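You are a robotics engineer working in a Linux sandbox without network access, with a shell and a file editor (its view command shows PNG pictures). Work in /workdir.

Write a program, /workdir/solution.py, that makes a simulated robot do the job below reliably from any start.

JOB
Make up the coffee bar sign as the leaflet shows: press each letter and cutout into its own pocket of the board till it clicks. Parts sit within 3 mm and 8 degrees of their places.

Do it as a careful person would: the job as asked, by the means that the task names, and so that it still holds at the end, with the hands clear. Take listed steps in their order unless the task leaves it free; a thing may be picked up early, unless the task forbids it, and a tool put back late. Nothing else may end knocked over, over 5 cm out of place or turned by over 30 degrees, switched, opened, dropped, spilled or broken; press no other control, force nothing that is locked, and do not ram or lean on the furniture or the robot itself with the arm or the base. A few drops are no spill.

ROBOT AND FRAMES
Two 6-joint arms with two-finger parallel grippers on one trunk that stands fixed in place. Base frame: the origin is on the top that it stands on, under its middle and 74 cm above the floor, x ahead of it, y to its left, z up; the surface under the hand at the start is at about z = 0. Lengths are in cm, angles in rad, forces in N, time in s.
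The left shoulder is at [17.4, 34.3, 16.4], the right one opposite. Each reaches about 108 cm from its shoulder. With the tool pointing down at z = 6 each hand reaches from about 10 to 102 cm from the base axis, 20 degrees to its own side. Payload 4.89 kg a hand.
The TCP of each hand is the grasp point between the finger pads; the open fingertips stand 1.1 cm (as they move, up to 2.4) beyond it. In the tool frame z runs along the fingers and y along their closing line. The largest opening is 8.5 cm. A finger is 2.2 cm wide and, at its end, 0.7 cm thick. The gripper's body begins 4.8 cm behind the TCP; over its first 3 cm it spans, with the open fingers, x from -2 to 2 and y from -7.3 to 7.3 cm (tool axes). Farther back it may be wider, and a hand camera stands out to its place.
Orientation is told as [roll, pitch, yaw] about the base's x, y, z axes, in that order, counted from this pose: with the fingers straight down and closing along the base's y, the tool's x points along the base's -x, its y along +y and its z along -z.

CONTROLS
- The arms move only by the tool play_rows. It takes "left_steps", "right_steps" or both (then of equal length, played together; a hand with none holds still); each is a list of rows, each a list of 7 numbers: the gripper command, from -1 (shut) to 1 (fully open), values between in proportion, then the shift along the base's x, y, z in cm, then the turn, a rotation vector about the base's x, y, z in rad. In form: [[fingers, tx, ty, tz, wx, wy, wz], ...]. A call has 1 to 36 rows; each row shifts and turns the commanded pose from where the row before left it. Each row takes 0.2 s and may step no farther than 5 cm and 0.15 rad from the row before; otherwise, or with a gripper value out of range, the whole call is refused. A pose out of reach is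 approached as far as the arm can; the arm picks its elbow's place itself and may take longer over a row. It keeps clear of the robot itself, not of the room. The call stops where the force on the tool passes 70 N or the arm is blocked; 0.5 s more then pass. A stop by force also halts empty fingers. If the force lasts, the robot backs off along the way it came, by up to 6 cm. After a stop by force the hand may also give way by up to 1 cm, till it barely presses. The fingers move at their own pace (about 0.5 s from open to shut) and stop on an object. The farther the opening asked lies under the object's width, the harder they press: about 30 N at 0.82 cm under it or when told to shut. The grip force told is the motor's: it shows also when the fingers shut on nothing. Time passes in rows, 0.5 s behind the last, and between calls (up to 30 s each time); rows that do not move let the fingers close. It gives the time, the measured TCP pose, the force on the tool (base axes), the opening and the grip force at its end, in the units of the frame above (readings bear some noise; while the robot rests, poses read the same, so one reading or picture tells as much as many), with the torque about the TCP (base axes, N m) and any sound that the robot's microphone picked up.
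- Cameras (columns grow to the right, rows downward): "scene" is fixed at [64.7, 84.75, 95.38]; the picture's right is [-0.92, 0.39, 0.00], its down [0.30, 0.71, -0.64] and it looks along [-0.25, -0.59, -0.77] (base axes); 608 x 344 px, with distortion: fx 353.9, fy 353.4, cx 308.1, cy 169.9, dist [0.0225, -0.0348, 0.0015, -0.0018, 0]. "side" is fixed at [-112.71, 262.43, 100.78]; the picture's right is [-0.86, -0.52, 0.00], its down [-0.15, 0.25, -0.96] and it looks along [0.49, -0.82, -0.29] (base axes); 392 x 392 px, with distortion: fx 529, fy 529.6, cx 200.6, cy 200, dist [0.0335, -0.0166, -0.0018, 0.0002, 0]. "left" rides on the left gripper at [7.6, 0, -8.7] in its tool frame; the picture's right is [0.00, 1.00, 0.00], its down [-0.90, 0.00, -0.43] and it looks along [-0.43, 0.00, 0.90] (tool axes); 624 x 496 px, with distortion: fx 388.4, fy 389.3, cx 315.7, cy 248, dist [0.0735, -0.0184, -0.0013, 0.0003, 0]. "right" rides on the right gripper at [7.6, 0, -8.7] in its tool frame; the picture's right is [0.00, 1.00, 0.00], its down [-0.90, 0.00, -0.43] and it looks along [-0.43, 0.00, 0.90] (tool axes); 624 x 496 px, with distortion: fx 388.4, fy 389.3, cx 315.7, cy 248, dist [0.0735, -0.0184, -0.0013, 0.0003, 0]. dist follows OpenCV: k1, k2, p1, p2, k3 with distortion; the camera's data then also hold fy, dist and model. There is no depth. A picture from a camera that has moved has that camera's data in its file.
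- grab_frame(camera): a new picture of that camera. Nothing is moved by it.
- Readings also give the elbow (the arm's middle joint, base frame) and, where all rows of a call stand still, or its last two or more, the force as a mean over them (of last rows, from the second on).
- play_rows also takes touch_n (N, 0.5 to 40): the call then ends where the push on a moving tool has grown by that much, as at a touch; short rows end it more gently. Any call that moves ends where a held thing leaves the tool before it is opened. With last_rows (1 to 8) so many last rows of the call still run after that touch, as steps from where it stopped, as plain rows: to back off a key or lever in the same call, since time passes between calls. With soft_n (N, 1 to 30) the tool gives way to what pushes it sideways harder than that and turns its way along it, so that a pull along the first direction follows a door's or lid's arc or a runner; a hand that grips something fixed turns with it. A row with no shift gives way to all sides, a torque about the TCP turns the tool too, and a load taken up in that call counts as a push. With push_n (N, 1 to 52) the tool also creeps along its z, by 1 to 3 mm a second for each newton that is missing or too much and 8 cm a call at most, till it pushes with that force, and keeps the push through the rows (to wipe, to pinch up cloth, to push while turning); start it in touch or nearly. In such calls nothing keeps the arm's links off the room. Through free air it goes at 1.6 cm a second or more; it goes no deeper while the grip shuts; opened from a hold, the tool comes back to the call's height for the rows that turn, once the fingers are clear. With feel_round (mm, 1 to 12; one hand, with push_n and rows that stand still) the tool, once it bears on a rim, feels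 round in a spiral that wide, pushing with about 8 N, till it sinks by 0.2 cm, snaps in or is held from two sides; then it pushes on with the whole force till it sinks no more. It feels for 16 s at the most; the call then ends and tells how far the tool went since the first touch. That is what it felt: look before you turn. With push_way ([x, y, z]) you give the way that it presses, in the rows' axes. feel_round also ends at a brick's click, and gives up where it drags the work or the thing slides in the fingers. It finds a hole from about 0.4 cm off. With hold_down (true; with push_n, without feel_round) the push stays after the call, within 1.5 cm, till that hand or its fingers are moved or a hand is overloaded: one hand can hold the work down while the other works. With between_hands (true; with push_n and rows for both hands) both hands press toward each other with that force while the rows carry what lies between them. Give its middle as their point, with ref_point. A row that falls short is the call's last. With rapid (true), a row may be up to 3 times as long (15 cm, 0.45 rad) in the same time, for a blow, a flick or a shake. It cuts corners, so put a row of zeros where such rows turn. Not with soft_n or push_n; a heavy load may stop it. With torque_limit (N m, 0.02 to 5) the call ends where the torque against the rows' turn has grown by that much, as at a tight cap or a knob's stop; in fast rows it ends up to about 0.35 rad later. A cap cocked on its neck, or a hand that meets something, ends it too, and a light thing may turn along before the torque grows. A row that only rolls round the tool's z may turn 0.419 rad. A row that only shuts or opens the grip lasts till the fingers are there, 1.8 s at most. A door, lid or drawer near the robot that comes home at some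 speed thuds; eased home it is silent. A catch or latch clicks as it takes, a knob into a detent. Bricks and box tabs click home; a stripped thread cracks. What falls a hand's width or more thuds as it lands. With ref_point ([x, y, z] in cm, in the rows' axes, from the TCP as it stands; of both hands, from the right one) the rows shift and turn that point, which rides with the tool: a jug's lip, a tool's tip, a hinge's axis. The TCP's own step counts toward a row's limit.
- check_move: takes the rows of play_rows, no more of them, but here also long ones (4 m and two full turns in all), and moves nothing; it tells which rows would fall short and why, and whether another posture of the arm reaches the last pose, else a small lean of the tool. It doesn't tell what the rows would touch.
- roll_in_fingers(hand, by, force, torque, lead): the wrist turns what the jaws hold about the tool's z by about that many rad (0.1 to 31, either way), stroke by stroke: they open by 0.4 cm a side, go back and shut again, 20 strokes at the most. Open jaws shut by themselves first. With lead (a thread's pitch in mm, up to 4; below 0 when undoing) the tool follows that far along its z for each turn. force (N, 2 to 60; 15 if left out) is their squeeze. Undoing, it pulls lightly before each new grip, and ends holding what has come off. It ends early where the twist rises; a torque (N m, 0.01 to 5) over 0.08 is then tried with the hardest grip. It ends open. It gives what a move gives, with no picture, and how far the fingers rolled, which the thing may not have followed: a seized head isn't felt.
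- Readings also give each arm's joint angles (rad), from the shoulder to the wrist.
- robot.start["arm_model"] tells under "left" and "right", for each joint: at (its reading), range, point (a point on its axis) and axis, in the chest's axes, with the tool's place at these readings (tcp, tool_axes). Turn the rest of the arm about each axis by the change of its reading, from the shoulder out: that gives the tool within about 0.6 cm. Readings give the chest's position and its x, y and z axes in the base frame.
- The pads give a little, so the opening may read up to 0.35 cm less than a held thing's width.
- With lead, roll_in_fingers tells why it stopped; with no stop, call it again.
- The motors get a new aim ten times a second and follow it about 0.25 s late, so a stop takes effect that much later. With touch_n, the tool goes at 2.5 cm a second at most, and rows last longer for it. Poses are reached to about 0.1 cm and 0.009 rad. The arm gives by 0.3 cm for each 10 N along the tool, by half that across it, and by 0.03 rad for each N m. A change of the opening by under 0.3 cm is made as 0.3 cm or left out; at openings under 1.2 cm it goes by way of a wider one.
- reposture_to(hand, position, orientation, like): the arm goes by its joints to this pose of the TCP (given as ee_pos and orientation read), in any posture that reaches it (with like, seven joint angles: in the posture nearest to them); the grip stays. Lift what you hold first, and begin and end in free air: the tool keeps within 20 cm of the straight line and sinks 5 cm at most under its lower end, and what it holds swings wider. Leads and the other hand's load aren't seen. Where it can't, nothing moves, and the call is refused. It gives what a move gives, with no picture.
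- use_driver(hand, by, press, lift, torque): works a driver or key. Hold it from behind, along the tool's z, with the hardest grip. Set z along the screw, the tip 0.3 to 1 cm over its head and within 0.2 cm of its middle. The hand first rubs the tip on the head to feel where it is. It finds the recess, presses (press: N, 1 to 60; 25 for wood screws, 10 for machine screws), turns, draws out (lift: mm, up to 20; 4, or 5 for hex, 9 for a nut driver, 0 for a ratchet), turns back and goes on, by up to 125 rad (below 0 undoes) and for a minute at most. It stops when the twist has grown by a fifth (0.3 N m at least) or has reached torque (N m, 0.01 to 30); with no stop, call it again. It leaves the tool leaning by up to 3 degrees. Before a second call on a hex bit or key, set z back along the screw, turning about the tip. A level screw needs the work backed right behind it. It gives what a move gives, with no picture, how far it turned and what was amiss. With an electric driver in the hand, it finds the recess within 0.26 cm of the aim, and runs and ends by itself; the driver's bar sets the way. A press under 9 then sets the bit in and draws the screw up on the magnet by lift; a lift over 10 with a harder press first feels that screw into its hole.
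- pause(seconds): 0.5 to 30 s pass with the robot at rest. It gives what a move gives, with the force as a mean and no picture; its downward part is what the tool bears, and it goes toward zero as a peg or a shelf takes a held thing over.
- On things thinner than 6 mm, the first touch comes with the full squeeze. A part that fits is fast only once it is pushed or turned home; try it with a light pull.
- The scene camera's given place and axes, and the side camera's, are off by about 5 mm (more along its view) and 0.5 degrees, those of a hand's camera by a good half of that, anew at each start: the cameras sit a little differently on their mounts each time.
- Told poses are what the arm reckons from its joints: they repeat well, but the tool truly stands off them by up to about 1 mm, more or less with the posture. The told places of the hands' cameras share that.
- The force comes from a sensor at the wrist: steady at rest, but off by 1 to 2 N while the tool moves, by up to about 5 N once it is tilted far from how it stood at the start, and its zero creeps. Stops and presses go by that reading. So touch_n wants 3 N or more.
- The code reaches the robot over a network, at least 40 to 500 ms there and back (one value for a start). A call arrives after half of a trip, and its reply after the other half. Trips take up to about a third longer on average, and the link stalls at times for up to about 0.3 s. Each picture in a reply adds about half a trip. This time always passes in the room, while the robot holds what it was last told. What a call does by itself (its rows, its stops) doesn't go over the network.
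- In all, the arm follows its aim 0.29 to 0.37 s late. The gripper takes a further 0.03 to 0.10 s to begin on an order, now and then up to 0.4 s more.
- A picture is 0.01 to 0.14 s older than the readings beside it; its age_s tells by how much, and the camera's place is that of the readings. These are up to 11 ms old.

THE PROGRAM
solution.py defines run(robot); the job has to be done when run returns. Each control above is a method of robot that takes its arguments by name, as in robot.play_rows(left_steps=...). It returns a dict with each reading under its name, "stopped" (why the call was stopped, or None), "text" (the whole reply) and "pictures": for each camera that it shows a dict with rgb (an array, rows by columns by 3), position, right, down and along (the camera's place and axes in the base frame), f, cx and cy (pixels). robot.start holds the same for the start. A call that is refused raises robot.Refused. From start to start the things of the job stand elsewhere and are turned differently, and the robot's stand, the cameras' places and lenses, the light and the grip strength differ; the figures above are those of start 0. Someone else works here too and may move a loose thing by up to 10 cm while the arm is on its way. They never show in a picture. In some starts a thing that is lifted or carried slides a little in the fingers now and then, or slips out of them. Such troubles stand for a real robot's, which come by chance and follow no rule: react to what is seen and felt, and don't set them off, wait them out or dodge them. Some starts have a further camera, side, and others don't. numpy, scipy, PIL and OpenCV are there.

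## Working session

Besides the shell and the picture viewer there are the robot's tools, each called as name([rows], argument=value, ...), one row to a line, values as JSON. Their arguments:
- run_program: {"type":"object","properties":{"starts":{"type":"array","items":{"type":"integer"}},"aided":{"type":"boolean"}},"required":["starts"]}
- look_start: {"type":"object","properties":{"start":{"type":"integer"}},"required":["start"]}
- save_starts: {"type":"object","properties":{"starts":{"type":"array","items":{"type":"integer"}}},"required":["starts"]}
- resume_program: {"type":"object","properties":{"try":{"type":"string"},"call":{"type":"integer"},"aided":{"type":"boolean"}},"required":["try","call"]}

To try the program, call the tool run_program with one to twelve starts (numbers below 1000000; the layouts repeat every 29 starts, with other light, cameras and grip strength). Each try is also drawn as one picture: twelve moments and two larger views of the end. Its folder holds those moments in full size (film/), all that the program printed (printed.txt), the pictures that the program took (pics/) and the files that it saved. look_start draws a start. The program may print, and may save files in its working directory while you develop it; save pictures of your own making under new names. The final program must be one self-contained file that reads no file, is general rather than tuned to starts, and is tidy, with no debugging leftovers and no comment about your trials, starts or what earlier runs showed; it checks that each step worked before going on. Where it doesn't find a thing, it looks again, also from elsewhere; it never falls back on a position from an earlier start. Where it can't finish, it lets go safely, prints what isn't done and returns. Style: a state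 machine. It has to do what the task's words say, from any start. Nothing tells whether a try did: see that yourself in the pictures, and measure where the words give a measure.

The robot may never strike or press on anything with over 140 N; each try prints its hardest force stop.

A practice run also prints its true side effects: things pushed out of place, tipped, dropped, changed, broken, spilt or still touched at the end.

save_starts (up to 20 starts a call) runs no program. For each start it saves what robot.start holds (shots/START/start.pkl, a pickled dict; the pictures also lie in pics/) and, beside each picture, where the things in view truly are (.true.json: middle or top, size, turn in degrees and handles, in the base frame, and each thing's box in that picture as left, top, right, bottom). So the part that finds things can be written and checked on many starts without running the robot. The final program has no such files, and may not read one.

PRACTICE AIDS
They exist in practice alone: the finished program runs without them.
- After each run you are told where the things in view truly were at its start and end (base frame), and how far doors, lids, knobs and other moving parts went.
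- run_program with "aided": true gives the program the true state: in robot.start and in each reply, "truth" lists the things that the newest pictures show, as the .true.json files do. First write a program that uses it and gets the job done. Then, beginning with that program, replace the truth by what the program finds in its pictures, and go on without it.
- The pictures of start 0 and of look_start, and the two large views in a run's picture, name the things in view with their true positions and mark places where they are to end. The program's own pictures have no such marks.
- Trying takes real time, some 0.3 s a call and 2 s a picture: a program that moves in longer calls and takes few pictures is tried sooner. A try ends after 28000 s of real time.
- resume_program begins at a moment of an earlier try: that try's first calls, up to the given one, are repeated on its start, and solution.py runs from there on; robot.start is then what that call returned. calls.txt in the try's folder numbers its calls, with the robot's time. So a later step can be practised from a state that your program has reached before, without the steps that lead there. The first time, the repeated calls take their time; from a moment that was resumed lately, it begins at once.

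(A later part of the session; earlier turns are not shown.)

View /workdir/v/see.png

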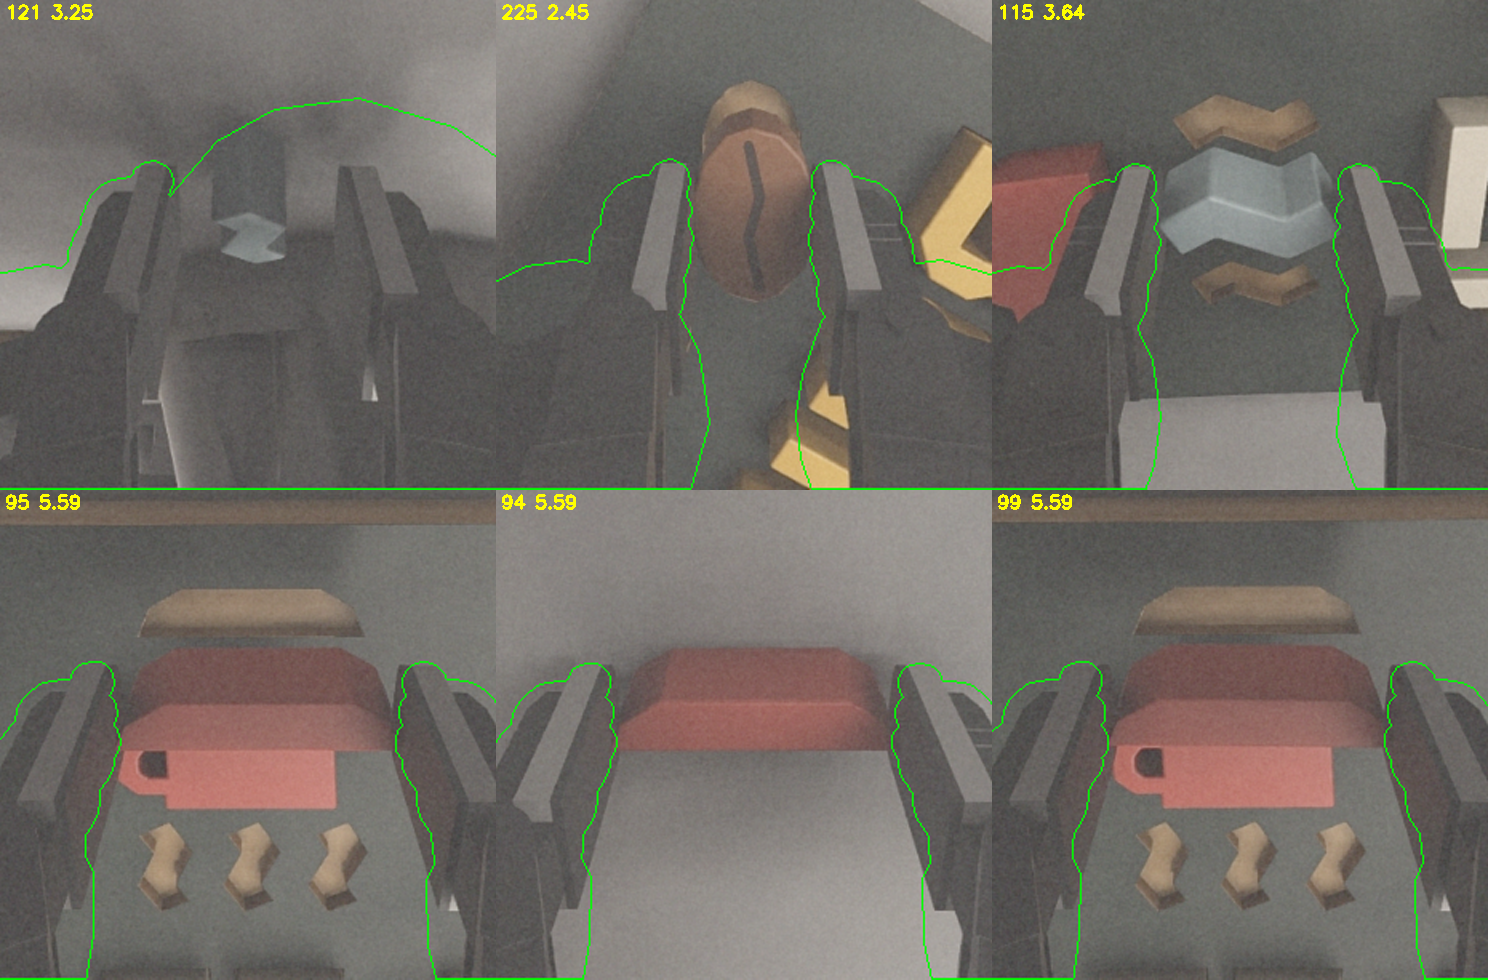

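```bash
cd /workdir && ls && wc -l src/*.py && cat src/p0_head.py src/p1_shapes.py | cut -c1-200
```

```text
ba.pkl
ba.py
build.py
dbg1.py
dbg2.py
dbg3.py
dv.py
ed.py
fake.py
geo.py
hv.py
lay.py
lg.sh
lib.py
mont.py
pics
runs
shapes0.py
shots
solution.py
src
src_v1
start0
sv.py
t1.py
t2.py
t_held.py
t_kin.py
t_lab.py
t_plan.py
t_probe.py
t_probe2.py
t_see.py
t_see2.py
t_y.py
truths.py
v
xlib.py
    93 src/dev_log.py
    16 src/dev_probe.py
    27 src/dev_survey.py
    75 src/p0_head.py
   228 src/p1_shapes.py
   131 src/p2_arm.py
   179 src/p3_room.py
    85 src/p4_view.py
   417 src/p5_see.py
   180 src/p6_hands.py
    87 src/p7_scout.py
   240 src/p8_plan.py
   518 src/p9_job.py
  2276 total
"""Makes up the coffee bar sign: every letter and cutout is pressed into its pocket.

Lengths are in cm, angles in rad, forces in N. A pose is a 4 x 4 matrix in the base frame.
"""
import itertools
import re

import cv2
import numpy as np
from scipy.optimize import least_squares
from scipy.spatial import ConvexHull
from scipy.spatial.transform import Rotation


# ---------------------------------------------------------------- poses

UP = np.array([0, 0, 1.0])


def pose_of(position=(0, 0, 0), rotvec=(0, 0, 0)):
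    pose = np.eye(4)
    pose[:3, :3] = Rotation.from_rotvec(rotvec).as_matrix()
    pose[:3, 3] = position
    return pose


def flat_pose(x, y, z, yaw=0.0):
    return pose_of((x, y, z), (0, 0, yaw))


def inverse(pose):
    out = np.eye(4)
    out[:3, :3] = pose[:3, :3].T
    out[:3, 3] = -pose[:3, :3].T @ pose[:3, 3]
    return out


def moved(pose, points):
    return np.asarray(points, float) @ pose[:3, :3].T + pose[:3, 3]


def shifted(pose, shift):
    out = np.array(pose)
    out[..., :3, 3] += shift
    return out


def step_between(start, goal):
    """Shift and rotation vector, in the base's axes, that lead from one pose to another."""
    turn = Rotation.from_matrix(goal[:3, :3] @ start[:3, :3].T).as_rotvec()
    return np.r_[goal[:3, 3] - start[:3, 3], turn]


def stepped(pose, step):
    out = shifted(pose, step[:3])
    out[:3, :3] = Rotation.from_rotvec(step[3:]).as_matrix() @ pose[:3, :3]
    return out


def gap(a, b):
    """Distance and angle between two poses."""
    step = step_between(a, b)
    return np.linalg.norm(step[:3]), np.linalg.norm(step[3:])


def yaw_of(pose):
    return np.arctan2(pose[1, 0], pose[0, 0])


def direction(degrees):
    return np.array([np.cos(np.radians(degrees)), np.sin(np.radians(degrees)), 0])


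def unit(v):
    return v / np.maximum(np.linalg.norm(v, axis=-1, keepdims=True), 1e-9)


# ---------------------------------------------------------------- the kit

THICK = 1.9                     # of every letter and cutout
BOARD_SIZE = (31.0, 23.0, 1.8)
POCKET_DEPTH = 0.5
POCKET_PLAY = 0.08


def bounding_planes(corners):
    """Planes (normal, offset) round a convex body; the largest gives a lower bound of a distance."""
    cube = np.array([d for d in itertools.product((-1, 0, 1), repeat=3) if any(d)], float)
    normals = np.vstack([ConvexHull(corners).equations[:, :3], unit(cube)])
    normals = unit(np.unique(normals.round(4), axis=0))
    return np.c_[normals, -(corners @ normals.T).max(0)]


def lifted(ring, z):
    return np.c_[ring, np.full(len(ring), z)]


def outward(ring):
    """The outward normal of each side of a counter-clockwise ring."""
    along = unit(np.roll(ring, -1, 0) - ring)
    return np.c_[along[:, 1], -along[:, 0]]


def grown(ring, by):
    after = outward(ring)
    before = np.roll(after, 1, 0)
    return ring + by * (before + after) / (1 + (before * after).sum(1))[:, None]


def along_ring(ring, spacing, trim=0.1):
    """Points spread over a ring's sides, each with its side's number."""
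    points, sides = [], []
    for i, (a, b) in enumerate(zip(ring, np.roll(ring, -1, 0))):
        length = np.linalg.norm(b - a)
        count = max(1, round((length - 2 * trim) / spacing))
        share = (trim + (np.arange(count) + 0.5) / count * (length - 2 * trim)) / length
        points.append(a + share[:, None] * (b - a))
        sides += [i] * count
    return np.vstack(points), np.array(sides)


class Prism:
    """A flat body: an outline with holes, `thick` high, its origin in the middle."""

    CELL = 0.04

    def __init__(self, rings, thick):
        self.rings = [np.array(ring, float) for ring in rings]
        self.half = thick / 2
        self.corners = np.vstack([lifted(self.rings[0], z) for z in (self.half, -self.half)])
        self.radius = np.linalg.norm(self.corners, axis=1).max()
        self.planes = bounding_planes(self.corners)
        size = int(2 * self.radius / self.CELL) + 2
        self.face = np.zeros((size, size), np.uint8)
        cv2.fillPoly(self.face, [np.int32((ring + self.radius) / self.CELL) for ring in self.rings], 1)

    def contains(self, points):
        cell = np.clip((points[..., :2] + self.radius) / self.CELL, 0, len(self.face) - 1).astype(int)
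        return (self.face[cell[..., 1], cell[..., 0]] > 0) & (np.abs(points[..., 2]) < self.half)


class Kind(Prism):
    """A sort of part. A grip is (closing direction in degrees, x, y, width); the first one leaves the
    fingers room between the neighbours on the board. `mirrors` are the directions about which it can be
    turned over and still look the same; it clicks only face up, though."""

    def __init__(self, name, colour, rings, grips, mirrors=(), half_turn=False):
        super().__init__(rings, THICK)
        self.name, self.colour = name, colour
        self.turns = [np.eye(4)] + [flat_pose(0, 0, 0, np.pi)] * half_turn
        self.mirrors = [pose_of(rotvec=np.pi * direction(degrees)) for degrees in mirrors]
        self.symmetries = self.turns + self.mirrors
        self.grips = [(direction(degrees), np.array([x, y, 0.0]), width) for degrees, x, y, width in grips]
        self.grips.append((UP, np.zeros(3), THICK))
        self.rests = self._resting_poses()
        slim = np.ptp(self.rings[0][:, 1]) < THICK
        self.usual_rests = [self.rests[0], self.rests[-1]] if slim else self.rests[:1]
        self.all_rests = self.alike(self.rests)
        self.edges = self._edge_samples()

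    def _resting_poses(self):
        """The ways in which it can lie on z = 0 that look different, face up first."""
        rows, cols = np.nonzero(self.face)
        weight = np.array([cols.mean(), rows.mean()]) * self.CELL - self.radius
        hull = self.rings[0][ConvexHull(self.rings[0]).vertices]
        downs = [-UP, UP]
        for a, b, normal in zip(hull, np.roll(hull, -1, 0), outward(hull)):
            along = unit(b - a)
            if min((weight - a) @ along, (b - weight) @ along) > 0.1 * (a - weight) @ normal:
                downs.append(np.r_[normal, 0])
        rests = []
        for down in downs:
            if any(-rest[2, :3] @ turn[:3, :3] @ down > 0.999 for rest in rests for turn in self.symmetries):
                continue
            axis = np.cross(UP, down) if down[2] == 0 else direction(0)
            rests.append(pose_of((0, 0, (self.corners @ down).max()), axis * np.arccos(-down[2])))
        return rests

    def _edge_samples(self):
        """Rows of (point, direction, normal of one face, normal of the other) along the sharp edges."""
        rows = []
        for ring in self.rings:
            normal = lifted(outward(ring), 0)
            points, sides = along_ring(ring, 0.22)
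            for up in (UP, -UP):
                rows += [(p, np.cross(up, normal[i]), up, normal[i])
                         for p, i in zip(lifted(points, up[2] * self.half), sides)]
            for corner, before, after in zip(ring, np.roll(normal, 1, 0), normal):
                if np.cross(before, after)[2] > 0:
                    rows += [(np.r_[corner, z], UP, before, after) for z in np.linspace(-0.75, 0.75, 7)]
        return np.array(rows, float)

    def alike(self, rests):
        """These resting poses and those that look the same but have another side down."""
        return list({tuple((rest @ turn)[2, :3].round(2)): rest @ turn
                     for rest in rests for turn in self.symmetries}.values())

    def nearest(self, pose, to):
        """Of the poses that look like this one, that which is turned least from another."""
        return max((pose @ turn for turn in self.symmetries), key=lambda p: (p[:3, :3] * to[:3, :3]).sum())

    def gap(self, a, b):
        return gap(self.nearest(a, b), b)

    def rests_near(self, pose):
        return sorted(self.all_rests, key=lambda rest: -rest[2, :3] @ pose[2, :3])

    def settled(self, pose):
        """The nearest pose in which it lies on the table."""
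        rest = self.rests_near(pose)[0]
        turn = pose[:3, :3] @ rest[:3, :3].T
        return flat_pose(*pose[:2, 3], 0, np.arctan2(turn[1, 0] - turn[0, 1], turn[0, 0] + turn[1, 1])) @ rest


def ellipse(a, b, degrees, corners=16):
    t = np.arange(corners) * 2 * np.pi / corners
    return moved(flat_pose(0, 0, 0, np.radians(degrees)), np.c_[a * np.cos(t), b * np.sin(t), 0 * t])[:, :2]


KINDS = {kind.name: kind for kind in [
    Kind("C", "cream", [[(-1.8, -1.5), (-.9, -2.4), (1.8, -2.4), (1.8, -1.42), (-.5, -1.42), (-.82, -1.1),
                         (-.82, 1.1), (-.5, 1.42), (1.8, 1.42), (1.8, 2.4), (-.9, 2.4), (-1.8, 1.5)]],
         [(90, 0.1, 0, 4.8), (0, 0, 1.3, 3.6)], mirrors=[0]),
    Kind("O", "cream", [[(-1.8, -1.5), (-.9, -2.4), (.9, -2.4), (1.8, -1.5), (1.8, 1.5), (.9, 2.4), (-.9, 2.4),
                         (-1.8, 1.5)],
                        [(-.82, -1.1), (-.82, 1.1), (-.5, 1.42), (.5, 1.42), (.82, 1.1), (.82, -1.1), (.5, -1.42),
                         (-.5, -1.42)]],
         [(90, 0, 0, 4.8), (0, 0, 0, 3.6)], mirrors=[0, 90], half_turn=True),
    Kind("F", "cream", [[(-1.8, -2.4), (-.82, -2.4), (-.82, -.48), (1.2, -.48), (1.2, .48), (-.82, .48),
                         (-.82, 1.42), (1.8, 1.42), (1.8, 2.4), (-1.8, 2.4)]],
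         [(90, -0.9, 0, 4.8), (0, 0, 1.4, 3.6), (0, -1.31, -1.75, 0.98)]),
    Kind("E", "cream", [[(-1.8, -2.4), (1.8, -2.4), (1.8, -1.42), (-.82, -1.42), (-.82, -.48), (1.2, -.48),
                         (1.2, .48), (-.82, .48), (-.82, 1.42), (1.8, 1.42), (1.8, 2.4), (-1.8, 2.4)]],
         [(90, -0.2, 0, 4.8), (0, 0, 1.4, 3.6)], mirrors=[0]),
    Kind("B", "yellow", [[(-1.8, -2.4), (1, -2.4), (1.8, -1.6), (1.8, -.55), (1.3, .05), (1.7, .6), (1.7, 1.7),
                          (1, 2.4), (-1.8, 2.4)],
                         [(-.82, -1.44), (-.82, -.48), (.75, -.48), (.75, -1.44)],
                         [(-.82, .48), (-.82, 1.44), (.75, 1.44), (.75, .48)]],
         [(90, -0.2, 0, 4.8), (0, 0, -0.7, 3.6)]),
    Kind("A", "yellow", [[(-1.8, -2.4), (-.82, -2.4), (-.82, -1), (.82, -1), (.82, -2.4), (1.8, -2.4), (1.8, 1.4),
                          (.8, 2.4), (-.8, 2.4), (-1.8, 1.4)],
                         [(-.82, 0), (-.82, 1.05), (-.42, 1.44), (.42, 1.44), (.82, 1.05), (.82, 0)]],
         [(90, 0, 0, 4.8), (0, 0, 0, 3.6)], mirrors=[90]),
    Kind("R", "yellow", [[(-1.8, -2.4), (-.82, -2.4), (-.82, -.5), (-.08, -.5), (.72, -2.4), (1.76, -2.4),
                          (.98, -.42), (1.8, .3), (1.8, 1.6), (1, 2.4), (-1.8, 2.4)],
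                         [(-.82, .48), (-.82, 1.44), (.85, 1.44), (.85, .48)]],
         [(90, -0.7, 0, 4.8), (0, 0, 0.6, 3.6)]),
    Kind("cup", "red", [[(-2.9, 1.9), (-2.75, -.4), (-2.25, -1.4), (-1.5, -1.9), (.3, -1.9), (.95, -1.45),
                         (1.25, -.8), (2.3, -.7), (2.9, -.1), (2.9, .85), (2.4, 1.4), (1.66, 1.4), (1.68, 1.9)],
                        [(1.55, -.15), (1.55, .8), (2.1, .8), (2.35, .55), (2.35, .15), (2.1, -.15)]],
         [(90, -0.5, 0, 3.8), (0, 0.03, 0.3, 5.75)]),
    Kind("saucer", "red", [[(-2.8, .6), (-2.55, -.05), (-1.8, -.6), (1.8, -.6), (2.55, -.05), (2.8, .6)]],
         [(0, 0, 0.1, 5.6), (90, 0, 0, 1.2)], mirrors=[90]),
    Kind("steam", "blue", [[(-.78, -.72), (-.17, -1.8), (.55, -1.38), (.18, -.7), (.78, .72), (.17, 1.8),
                            (-.55, 1.38), (-.18, .7)]],
         [(87, 0, 0, 3.6), (-8, 0, 0, 1.4)], half_turn=True),
    Kind("bean", "brown", [ellipse(1.8, 1.25, 30)],
         [(120, 0, 0, 2.5), (30, 0, 0, 3.6)], mirrors=[30, 120], half_turn=True),
]}

# The pockets (kind, x, y on the board) in the order of the leaflet's steps.
POCKETS = [(KINDS[name], x, y) for name, x, y in [
    ("C", -11.5, 7.2), ("O", -6.9, 7.2), ("F", -2.3, 7.2),
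    ("F", 2.3, 7.2), ("E", 6.9, 7.2), ("E", 11.5, 7.2),
    ("B", -11.5, -0.4), ("A", -6.9, -0.4), ("R", -2.3, -0.4),
    ("cup", 8.81, -5.8), ("saucer", 8.2, -9.1),
    ("steam", 5.5, 0), ("steam", 8.2, 0), ("steam", 10.9, 0),
    ("bean", -10, -7.3), ("bean", -4, -7.3)]]
POCKET_RIMS = [grown(kind.rings[0], POCKET_PLAY) + (x, y) for kind, x, y in POCKETS]
BOARD = Prism([np.array([(-1, -1), (1, -1), (1, 1), (-1, 1)]) * BOARD_SIZE[:2] / 2], BOARD_SIZE[2])


def seat_pose(board, pocket):
    """Where a part lies once it has clicked into that pocket."""
    _, x, y = POCKETS[pocket]
    return board @ pose_of((x, y, BOARD.half - POCKET_DEPTH + THICK / 2))


class Solid:
    """A convex obstacle."""

    def __init__(self, corners):
        self.corners = np.array(corners, float)
        self.radius = np.linalg.norm(self.corners, axis=1).max()
        self.planes = bounding_planes(self.corners)


# The leaflet leans on a prop. Its origin is the middle of the foot edge; x points away from the reader.
LEAFLET_WIDTH, LEAFLET_LENGTH, LEAFLET_LEAN = 42.6, 30.4, np.radians(30)
LEAFLET = Solid([(x, y, z) for y in (-LEAFLET_WIDTH / 2, LEAFLET_WIDTH / 2) for x, z in
                 [(0, 0), (LEAFLET_LENGTH * np.sin(LEAFLET_LEAN), LEAFLET_LENGTH * np.cos(LEAFLET_LEAN)), (19.5, 0)]])
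# Its nine pictures as (brightness, corners in cm from the middle of the foot edge); the paper is 1.
LEAFLET_PICTURES = [(0.3 if shift < 0 else 0.6, np.array([(-4.05, 19.8), (3, 18.55), (4.1, 23.2), (-2.9, 24.7)]) + (shift, 0))
                    for shift in (-13.35, 0, 13.35)] + [
    (0.6, [(-17.8, 11.1), (-10.2, 9.8), (-9.1, 14.8), (-16.7, 16)]), (0.6, [(-6.6, 11.1), (2.6, 9.6), (4.3, 16.2), (-6.6, 16.2)]),
    (0.6, [(6.9, 9.5), (16.1, 9.5), (17.6, 15.7), (6.9, 16.2)]), (0.6, [(-16.9, 2.3), (-6.7, 0.8), (-6.7, 7.4), (-15.7, 7.3)]),
    (0.3, [(-5.3, 2.7), (4, 1.1), (5.5, 7.1), (-3.9, 8.7)]), (0.3, [(8.9, 1.1), (18.1, 1.1), (18.1, 7.9), (8.9, 7.9)])]

# The robot's mast between the arms: foot, plate and pole.
MAST = [Solid(np.vstack([lifted(ellipse(r, r, 0), z) for r, z in ((5.3, 0), (5.3, 4.4), (4.5, 8.6))])),
        Solid(list(itertools.product((-11, 7.5), (-2.8, 2.8), (8.5, 10.7)))),
        Solid([(x - 0.19 * h, y, 10 + h) for x in (-3.5, 2) for y in (-2, 2) for h in (0, 90)])]
CAMERA_BODY = Solid(list(itertools.product((-4, 4), repeat=3)))
```

```bash
cd /workdir && cat src/p2_arm.py src/p3_room.py src/p4_view.py
```

```text
# ---------------------------------------------------------------- the arms

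UPPER_ARM, FOREARM, WRIST_LINK, WRIST_TO_TCP = 42.5, 39.2, 10.0, 24.2
SHOULDER_HEIGHT, TOOL_OFFSET = 16.4, 13.4
FULL_OPENING = 8.5
CAMERA_IN_TOOL = pose_of((7.6, 0, -8.7), (0, -0.445, 0)) @ flat_pose(0, 0, 0, np.pi / 2)


def fingertip(opening):
    """How far the fingertips stand beyond the TCP."""
    return np.sqrt(5.67 ** 2 - (opening / 2 - 0.55) ** 2) - 3.2


def raised(tool, by):
    """Tool poses drawn back as nearly upward as the fingers can slide past a part."""
    closing = tool[..., :3, 1]
    return shifted(tool, by * unit(UP - closing[..., 2:] * closing))


def gripper_balls(opening):
    """The fingers' ends and the rest of the hand as rows of (x, y, z, radius) in the tool frame."""
    tip, y = fingertip(opening), opening / 2
    pads = [(x, y + 0.38, tip - z, 0.38) for x in (-0.72, 0, 0.72) for z in (0.42, 1.0)]
    backs = [(x, y + 0.75, tip - z, 0.75) for x in (-0.45, 0.45) for z in (1.3, 2.2, 3.2)]
    knuckles = [(0, y + 1.4, tip - 5, 1.9), (0, 3.6 + y * 0.35, tip - 7, 2.3), (0, 4.2 + y * 0.25, -7.5, 2.4)]
    body = [(0, 0, -7.5, 3.9), (0, 0, -11.5, 4.4), (0, 0, -16, 4.6), (-4.2, 0, -10.2, 3.0), (4.8, 0, -11.5, 2.0),
            (8, -1, -10, 2.6), (8, 1, -10, 2.6)]
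    fingers, knuckles = np.array(pads + backs), np.array(knuckles)
    mirror = (1, -1, 1, 1)
    return np.vstack([fingers, fingers * mirror]), np.vstack([knuckles, knuckles * mirror, body])


class Arm:
    """One arm. A posture is (heading, reach, height, pitch, lean, roll): the turn of the first joint, the
    TCP's place in the arm's upright plane, and the tool's three angles. Methods take arrays of them."""

    # radii of the balls that link_centres() places: foot, shoulder, upper arm, elbow, forearm, wrist
    LINK_RADII = np.array([7.7, 6.5, 6.8] + [6.9] * 2 + [5.4] * 6 + [6.9, 6.5, 6.2] + [4.5] * 7 + [5.0] * 6)
    MOVING, ROOT, FORE, WRIST = slice(3, 27), slice(0, 11), slice(14, 22), slice(23, 27)

    def __init__(self, name, model):
        self.name = name
        self.base = np.r_[model["point"][0][:2], 0.0]
        self.side = np.sign(self.base[1])
        limits = np.delete(np.array(model["range"]), 2, 0)
        self.low, self.high = limits[:, 0] + 0.06, limits[:, 1] - 0.06
        self.low[2], self.high[2] = 0.35, min(self.high[2], 2.76)     # the elbow neither straight nor shut
        self.parked = np.array([0, 38.0, 52.0, 0.2, 0, 0])

    def _axes(self, heading):
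        cos, sin, zero = np.cos(heading), np.sin(heading), np.zeros_like(heading)
        return np.stack([cos, sin, zero], -1), self.side * np.stack([sin, -cos, zero], -1)

    def _frame(self, posture):
        heading, _, _, pitch, lean, _ = np.moveaxis(posture, -1, 0)
        ahead, inward = self._axes(heading)
        pitch, lean = pitch[..., None], lean[..., None]
        link = np.cos(pitch) * ahead - np.sin(pitch) * UP
        tool = -np.cos(lean) * (np.sin(pitch) * ahead + np.cos(pitch) * UP) - np.sin(lean) * inward
        return ahead, inward, link, tool

    def pose(self, posture):
        ahead, inward, link, tool = self._frame(posture)
        roll = -self.side * posture[..., 5:]
        x = -np.cos(roll) * link + np.sin(roll) * np.cross(link, tool)
        tcp = (self.base + posture[..., 1:2] * ahead + posture[..., 2:3] * UP
               + (TOOL_OFFSET - WRIST_TO_TCP * np.sin(posture[..., 4:5])) * inward)
        pose = np.zeros(posture.shape[:-1] + (4, 4))
        pose[..., :3, :], pose[..., 3, 3] = np.stack([x, np.cross(tool, x), tool, tcp], -1), 1
        return pose

    def posture(self, pose):
        x, tool, tcp = pose[..., :3, 0], pose[..., :3, 2], pose[..., :3, 3] - self.base
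        wrist = tcp - WRIST_TO_TCP * tool
        offset = np.arcsin(TOOL_OFFSET / np.maximum(np.hypot(wrist[..., 0], wrist[..., 1]), TOOL_OFFSET))
        heading = np.arctan2(wrist[..., 1], wrist[..., 0]) + self.side * offset
        ahead, inward = self._axes(heading)
        pitch = np.arctan2(-(tool * ahead).sum(-1), -tool[..., 2])
        lean = -np.arcsin(np.clip((tool * inward).sum(-1), -1, 1))
        link = np.cos(pitch)[..., None] * ahead - np.sin(pitch)[..., None] * UP
        roll = -self.side * np.arctan2((x * np.cross(link, tool)).sum(-1), -(x * link).sum(-1))
        return np.stack([heading, (tcp * ahead).sum(-1), tcp[..., 2], pitch, lean, roll], -1)

    def joints(self, posture):
        heading, reach, height, pitch, lean, roll = np.moveaxis(posture, -1, 0)
        back = WRIST_TO_TCP * np.cos(lean)
        u = reach + back * np.sin(pitch) - WRIST_LINK * np.cos(pitch)
        v = height + back * np.cos(pitch) + WRIST_LINK * np.sin(pitch) - SHOULDER_HEIGHT
        bend = (u * u + v * v - UPPER_ARM ** 2 - FOREARM ** 2) / (2 * UPPER_ARM * FOREARM)
        elbow = np.arccos(np.clip(bend, -1, 1))
        shoulder = np.arctan2(u, v) - np.arctan2(FOREARM * np.sin(elbow), UPPER_ARM + FOREARM * np.cos(elbow))
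        return np.stack([-self.side * heading, shoulder, elbow, shoulder + elbow - pitch, lean + np.pi / 2, roll], -1)

    def in_reach(self, posture):
        joints = self.joints(posture)
        wrist_ahead = posture[..., 1] + WRIST_TO_TCP * np.cos(posture[..., 4]) * np.sin(posture[..., 3])
        return (((joints > self.low) & (joints < self.high)).all(-1) & (wrist_ahead > 10)
                & (np.abs(posture[..., 4]) < 1.15))

    def link_centres(self, posture):
        ahead, inward, link, tool = self._frame(posture)
        joints = self.joints(posture)
        upper, fore = (np.sin(a)[..., None] * ahead + np.cos(a)[..., None] * UP
                       for a in (joints[..., 1], joints[..., 1] + joints[..., 2]))
        foot = self.base + 0 * ahead
        shoulder = foot + SHOULDER_HEIGHT * UP
        elbow = shoulder + UPPER_ARM * upper
        wrist = elbow + FOREARM * fore
        middle = wrist + TOOL_OFFSET * inward
        last = middle + WRIST_LINK * link
        return np.stack([foot + UP, foot + 9 * UP, shoulder] + [shoulder + d * inward for d in (7.5, 14.5)]
                        + [shoulder + 13.8 * inward + d * upper for d in np.linspace(8, 35, 6)]
                        + [elbow + d * inward for d in (14.5, 7.5, 1)]
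                        + [elbow + 0.7 * inward + d * fore for d in np.linspace(7, 34, 7)]
                        + [wrist, wrist + 6 * inward, middle - 2 * link, middle + 4 * link, last - 2 * tool,
                           last + 3.5 * tool], -2)

    def balls(self, posture, opening=FULL_OPENING):
        """The whole arm at one posture."""
        hand = np.vstack(gripper_balls(opening))
        return np.vstack([np.c_[self.link_centres(posture), self.LINK_RADII],
                          np.c_[moved(self.pose(posture), hand[:, :3]), hand[:, 3]]])


def ball_gaps(centres, radii, other_centres, other_radii):
    """For each posture, the least gap between two sets of balls."""
    squares = ((centres ** 2).sum(-1)[..., None] + (other_centres ** 2).sum(-1)[..., None, :]
               - 2 * centres @ np.swapaxes(other_centres, -1, -2))
    return (np.sqrt(np.maximum(squares, 0)) - radii[:, None] - other_radii).min((-1, -2))


# ---------------------------------------------------------------- what stands where

ROW_SHIFT, ROW_TURN = 4.6, 0.14
BACK_WALL = 76.0
MARGIN = 0.7                    # kept from walls, the leaflet and the robot itself
ARM_MARGIN = 1.2                # kept from the arms on top of that


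class Part:
    """A letter or cutout, with how well it fitted (0 to 1) the picture and from how far that was taken.
    Unless `face_known`, its pose may as well be one of those that look the same."""

    def __init__(self, kind, pose, quality=1.0, distance=30.0, face_known=False):
        self.kind, self.pose, self.quality, self.distance = kind, pose, quality, distance
        self.face_known = face_known

    def at(self, pose):
        return Part(self.kind, pose, face_known=self.face_known)

    def succeed(self, earlier):
        """Takes over what was known of the part when it lay elsewhere."""
        if earlier.kind is self.kind and earlier.face_known:
            self.pose, self.face_known = self.kind.nearest(self.pose, earlier.pose), True

    def turns(self):
        return self.kind.turns if self.face_known else self.kind.symmetries

    def flips(self):
        """How many quarter flips bring it to lie face up."""
        return 1 - round(max((self.pose @ turn)[2, 2] for turn in self.turns()))

    def heights(self):
        z = moved(self.pose, self.kind.corners)[:, 2]
        return z.min(), z.max()

    def on_table(self):
        distance, angle = gap(self.pose, self.kind.settled(self.pose))
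        return distance < 0.35 and angle < 0.15

    def sits_at(self, seat):
        distance, angle = self.kind.gap(self.pose, seat)
        return distance < 0.35 and angle < 0.15


def solid_gaps(body, pose, centres, radii):
    """For each set of balls, the least gap to a convex body."""
    gaps = np.linalg.norm(centres - pose[:3, 3], axis=-1) - body.radius - radii
    near = gaps < 3
    local = moved(inverse(pose), centres[near])
    gaps[near] = ((local @ body.planes[:, :3].T + body.planes[:, 3]).max(-1)
                  - np.broadcast_to(radii, near.shape)[near])
    return gaps.min(-1)


class Room:
    """What is known of the surroundings, and which postures and ways are free."""

    def __init__(self, arms, camera_places):
        self.arms = arms
        self.fixed = [(solid, np.eye(4)) for solid in MAST] + [(CAMERA_BODY, pose_of(p)) for p in camera_places]
        self.board = None
        self.leaflet = None
        self.loose = []
        self.filled = set()
        self.fallen = set()     # kinds of which a part may lie in any way
        self.right_wall = -57.0
        self.barred = []        # (arm, posture) that turned out to be beyond reach

    def other(self, arm):
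        return next(a for a in self.arms if a is not arm)

    def missing(self, kind):
        return sum(pocket[0] is kind for i, pocket in enumerate(POCKETS) if i not in self.filled)

    def seated(self):
        return [Part(POCKETS[i][0], seat_pose(self.board, i)) for i in sorted(self.filled)]

    def over_board(self, points, border=0.0):
        if self.board is None:
            return np.zeros(points.shape[:-1], bool)
        local = moved(inverse(self.board), points)
        return (np.abs(local[..., :2]) < np.array(BOARD_SIZE[:2]) / 2 + border).all(-1)

    def over_table(self, points):
        middle = 0 if self.board is None else self.board[1, 3]
        return (np.abs(points[..., 0] - 34) < 40) & (np.abs(points[..., 1] - middle) < 68)

    def low_things(self, but=None):
        things = [(part.kind, part.pose) for part in self.loose if part is not but]
        if self.board is not None:
            things += [(BOARD, self.board)] + [(part.kind, part.pose) for part in self.seated()]
        return things

    def tall_things(self):
        return self.fixed + ([] if self.leaflet is None else [(LEAFLET, self.leaflet)])

    def travel_height(self):
        """Above this, nothing that lies on the table is met."""
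        if self.leaflet is None:
            return 0.0
        return 0.9 + max([BOARD_SIZE[2] - POCKET_DEPTH + THICK] + [part.heights()[1] for part in self.loose])

    def clearance(self, arm, postures, opening, travelling=False, load=None, but=None, other=None):
        """For each posture the room to spare, below zero where it is blocked or out of reach.

        `load` holds the corners of a held part in the tool frame, `other` the other arm's posture."""
        spare = np.full(len(postures), -10.0)
        reached = arm.in_reach(postures)
        for barred_arm, posture in self.barred:
            reached &= (barred_arm is not arm) | (row_count(postures, posture) > 0.7)
        if not reached.any():
            return spare
        fingers, hand = gripper_balls(opening)
        carried = np.zeros((0, 4)) if load is None else np.c_[load, np.zeros(len(load))]
        balls = np.vstack([hand, fingers, carried])
        poses, links = arm.pose(postures[reached]), arm.link_centres(postures[reached])
        tool = balls[:, :3] @ np.swapaxes(poses[:, :3, :3], 1, 2) + poses[:, None, :3, 3]
        centres = np.concatenate([links[:, arm.MOVING], tool], 1)
        radii = np.r_[arm.LINK_RADII[arm.MOVING], balls[:, 3]]
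        second = self.other(arm)
        second = second.balls(second.parked if other is None else other)
        gaps = [(BACK_WALL - centres[..., 0] - radii).min(1), (centres[..., 1] - radii - self.right_wall).min(1),
                ball_gaps(centres, radii, second[:, :3], second[:, 3]) - ARM_MARGIN,
                ball_gaps(tool, balls[:, 3], links[:, arm.ROOT], arm.LINK_RADII[arm.ROOT]) - ARM_MARGIN,
                ball_gaps(tool, balls[:, 3], links[:, arm.FORE], arm.LINK_RADII[arm.FORE]),
                ball_gaps(links[:, arm.WRIST], arm.LINK_RADII[arm.WRIST], links[:, arm.ROOT],
                          arm.LINK_RADII[arm.ROOT])]
        gaps += [solid_gaps(body, pose, centres, radii) for body, pose in self.tall_things()]
        gaps = [np.min(gaps, 0) - MARGIN]
        if travelling:
            gaps.append((centres[..., 2] - radii).min(1) - self.travel_height())
        else:
            radii = radii + np.where(radii > 1, 0.4, 0.08)
            gaps.append((centres[..., 2] - radii).min(1))
            gaps += [solid_gaps(body, pose, centres, radii) for body, pose in self.low_things(but)]
        spare[reached] = np.min(gaps, 0)
        return spare

    def route(self, arm, start, goal, opening, load=None, other=None):
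        """Postures that lead freely from start to goal when passed straight, or None."""
        def spare(postures):
            return self.clearance(arm, postures, opening, True, load, other=other)

        ends = np.minimum(spare(np.array([start, goal])) - 0.05, 0)
        if ends[1] < -0.5:
            return None

        def free(way):
            for i, (a, b) in enumerate(zip(way, way[1:])):
                share = np.linspace(0, 1, 3 + int(3 * row_count(a, b)))
                allowed = np.minimum((i == 0) * ends[0] * (1 - share ** 2), (i == len(way) - 2) * ends[1] * share)
                if (spare(a + share[:, None] * (b - a)) < allowed).any():
                    return False
            return True

        if free([start, goal]):
            return [start, goal]
        random = np.random.default_rng(0)
        spread = np.array([0.3, 10, 10, 0.25, 0.25, 0.5])
        rise = np.array([0, 0, 1.0, 0, 0, 0])
        ways = [[start + a * rise, goal + b * rise] for a in (3, 10, 20, 32) for b in (3, 10, 20, 32)]
        for size in np.linspace(0.2, 2.0, 500):
            shares = np.sort(random.random(1 + (random.random() < 0.6)) * 1.4 - 0.2).clip(0, 1)
            ways.append([start + s * (goal - start) + size * (random.normal(size=6) * spread + 6 * rise)
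                         for s in shares])
        usable = iter(spare(np.array([via for way in ways for via in way])) > 0.3)
        ways = [[start, *way, goal] for way in ways if all([next(usable) for _ in way])]
        ways.sort(key=lambda way: sum(row_count(a, b) + 2 for a, b in zip(way, way[1:])))
        return next((way for way in ways if free(way)), None)


def row_count(a, b):
    """About how many rows the straight way between two postures takes."""
    d = b - a
    sweep = d[..., 0] * np.hypot((a[..., 1] + b[..., 1]) / 2, TOOL_OFFSET)
    shift = np.sqrt(sweep ** 2 + d[..., 1] ** 2 + d[..., 2] ** 2) + WRIST_TO_TCP * np.abs(d[..., 4])
    return np.maximum(shift / ROW_SHIFT, np.linalg.norm(d[..., [0, 3, 4, 5]], axis=-1) / ROW_TURN)


# ---------------------------------------------------------------- pictures

class View:
    """One picture of a hand camera. `mount` corrects the camera's told place; `hidden` marks the
    pixels in which the robot or the leaflet stands in front of the table."""

    def __init__(self, picture, mount, balls, solids):
        self.rgb = picture["rgb"]
        self.height, self.width = self.rgb.shape[:2]
        self.told = pose_of(picture["position"])
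        self.told[:3, :3] = Rotation.from_matrix(np.c_[picture["right"], picture["down"], picture["along"]]).as_matrix()
        self.camera = self.told @ mount
        self.focal = np.array([picture["f"], picture.get("fy", picture["f"])])
        self.centre = np.array([picture["cx"], picture["cy"]])
        self.dist = np.array(picture.get("dist", np.zeros(5)), float)
        self.hidden = np.zeros((self.height, self.width), np.uint8)
        for ball in balls:
            self.cover(self.hidden, ball[:3] + 1.08 * ball[3] * BALL_POINTS)
        for body, pose in solids:
            self.hide(body, pose)
        self.tones = None

    @property
    def eye(self):
        return self.camera[:3, 3]

    def scale(self, point):
        """Pixels for each cm."""
        return self.focal[0] / np.linalg.norm(point - self.eye)

    def balance(self, white):
        """Sets `tones`: per pixel the logs of red over green and blue over green, and of the brightness."""
        red, green, blue = cv2.split(np.log(cv2.GaussianBlur(self.rgb / np.float32(white), (0, 0), 0.8) + 10))
        self.tones = cv2.merge([red - green, blue - green, (red + green + blue) / 3])

    def hide(self, body, pose):
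        corners = moved(pose, body.corners)
        share = np.linspace(0, 1, 30 if body.radius > 5 else 1)[:, None, None, None]
        self.cover(self.hidden, (share * corners[:, None] + (1 - share) * corners).reshape(-1, 3))

    def cover(self, mask, points):
        """Marks the hull of these points in a mask."""
        local = (points - self.eye) @ self.camera[:3, :3]
        points = points[local[:, 2] > 0.6 * np.hypot(local[:, 0], local[:, 1])]
        if len(points) > 2:
            cv2.fillConvexPoly(mask, cv2.convexHull(np.int32(self.project(points))), 1)

    def project(self, points):
        local = (points - self.eye) @ self.camera[:3, :3]
        flat = local[..., :2] / np.maximum(local[..., 2:], 1e-3)
        flat /= np.maximum(np.linalg.norm(flat, axis=-1, keepdims=True) / 1.7, 1)
        x, y = flat[..., 0], flat[..., 1]
        k1, k2, p1, p2, k3 = self.dist
        r = x * x + y * y
        bounded = np.minimum(r, 1.3)
        radial = 1 + bounded * (k1 + bounded * (k2 + bounded * k3))
        return np.stack([x * radial + 2 * p1 * x * y + p2 * (r + 2 * x * x),
                         y * radial + p1 * (r + 2 * y * y) + 2 * p2 * x * y], -1) * self.focal + self.centre

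    def on_level(self, pixels, z):
        """Where the rays through these pixels meet a level plane."""
        matrix = np.vstack([np.c_[np.diag(self.focal), self.centre], (0, 0, 1)])
        flat = cv2.undistortPoints(np.reshape(pixels, (-1, 1, 2)).astype(float), matrix, self.dist)[:, 0]
        rays = np.c_[flat, np.ones(len(flat))] @ self.camera[:3, :3].T
        return self.eye + rays * ((z - self.eye[2]) / np.minimum(rays[:, 2], -1e-3))[:, None]

    def sample(self, image, pixels):
        pixels = pixels.astype(np.float32)
        return cv2.remap(image, pixels[..., 0], pixels[..., 1], cv2.INTER_LINEAR, borderMode=cv2.BORDER_REPLICATE)

    def flattened(self, image, middle, cells, cell):
        """A level patch of the room round a point, with x along its columns, and which of it is in sight."""
        x, y = np.meshgrid(*[(np.arange(n) - (n - 1) / 2) * cell for n in cells])
        pixels = self.project(middle + np.stack([x, y, 0 * x], -1))
        return self.sample(image, pixels), self.shows(pixels)

    def shows(self, pixels, border=2):
        u, v = np.moveaxis(np.rint(pixels).astype(int), -1, 0)
        inside = (u >= border) & (u < self.width - border) & (v >= border) & (v < self.height - border)
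        return inside & (self.hidden[v.clip(0, self.height - 1), u.clip(0, self.width - 1)] == 0)


BALL_POINTS = unit(np.array([d for d in itertools.product((-2, -1, 0, 1, 2), repeat=3) if max(np.abs(d)) == 2]))
```

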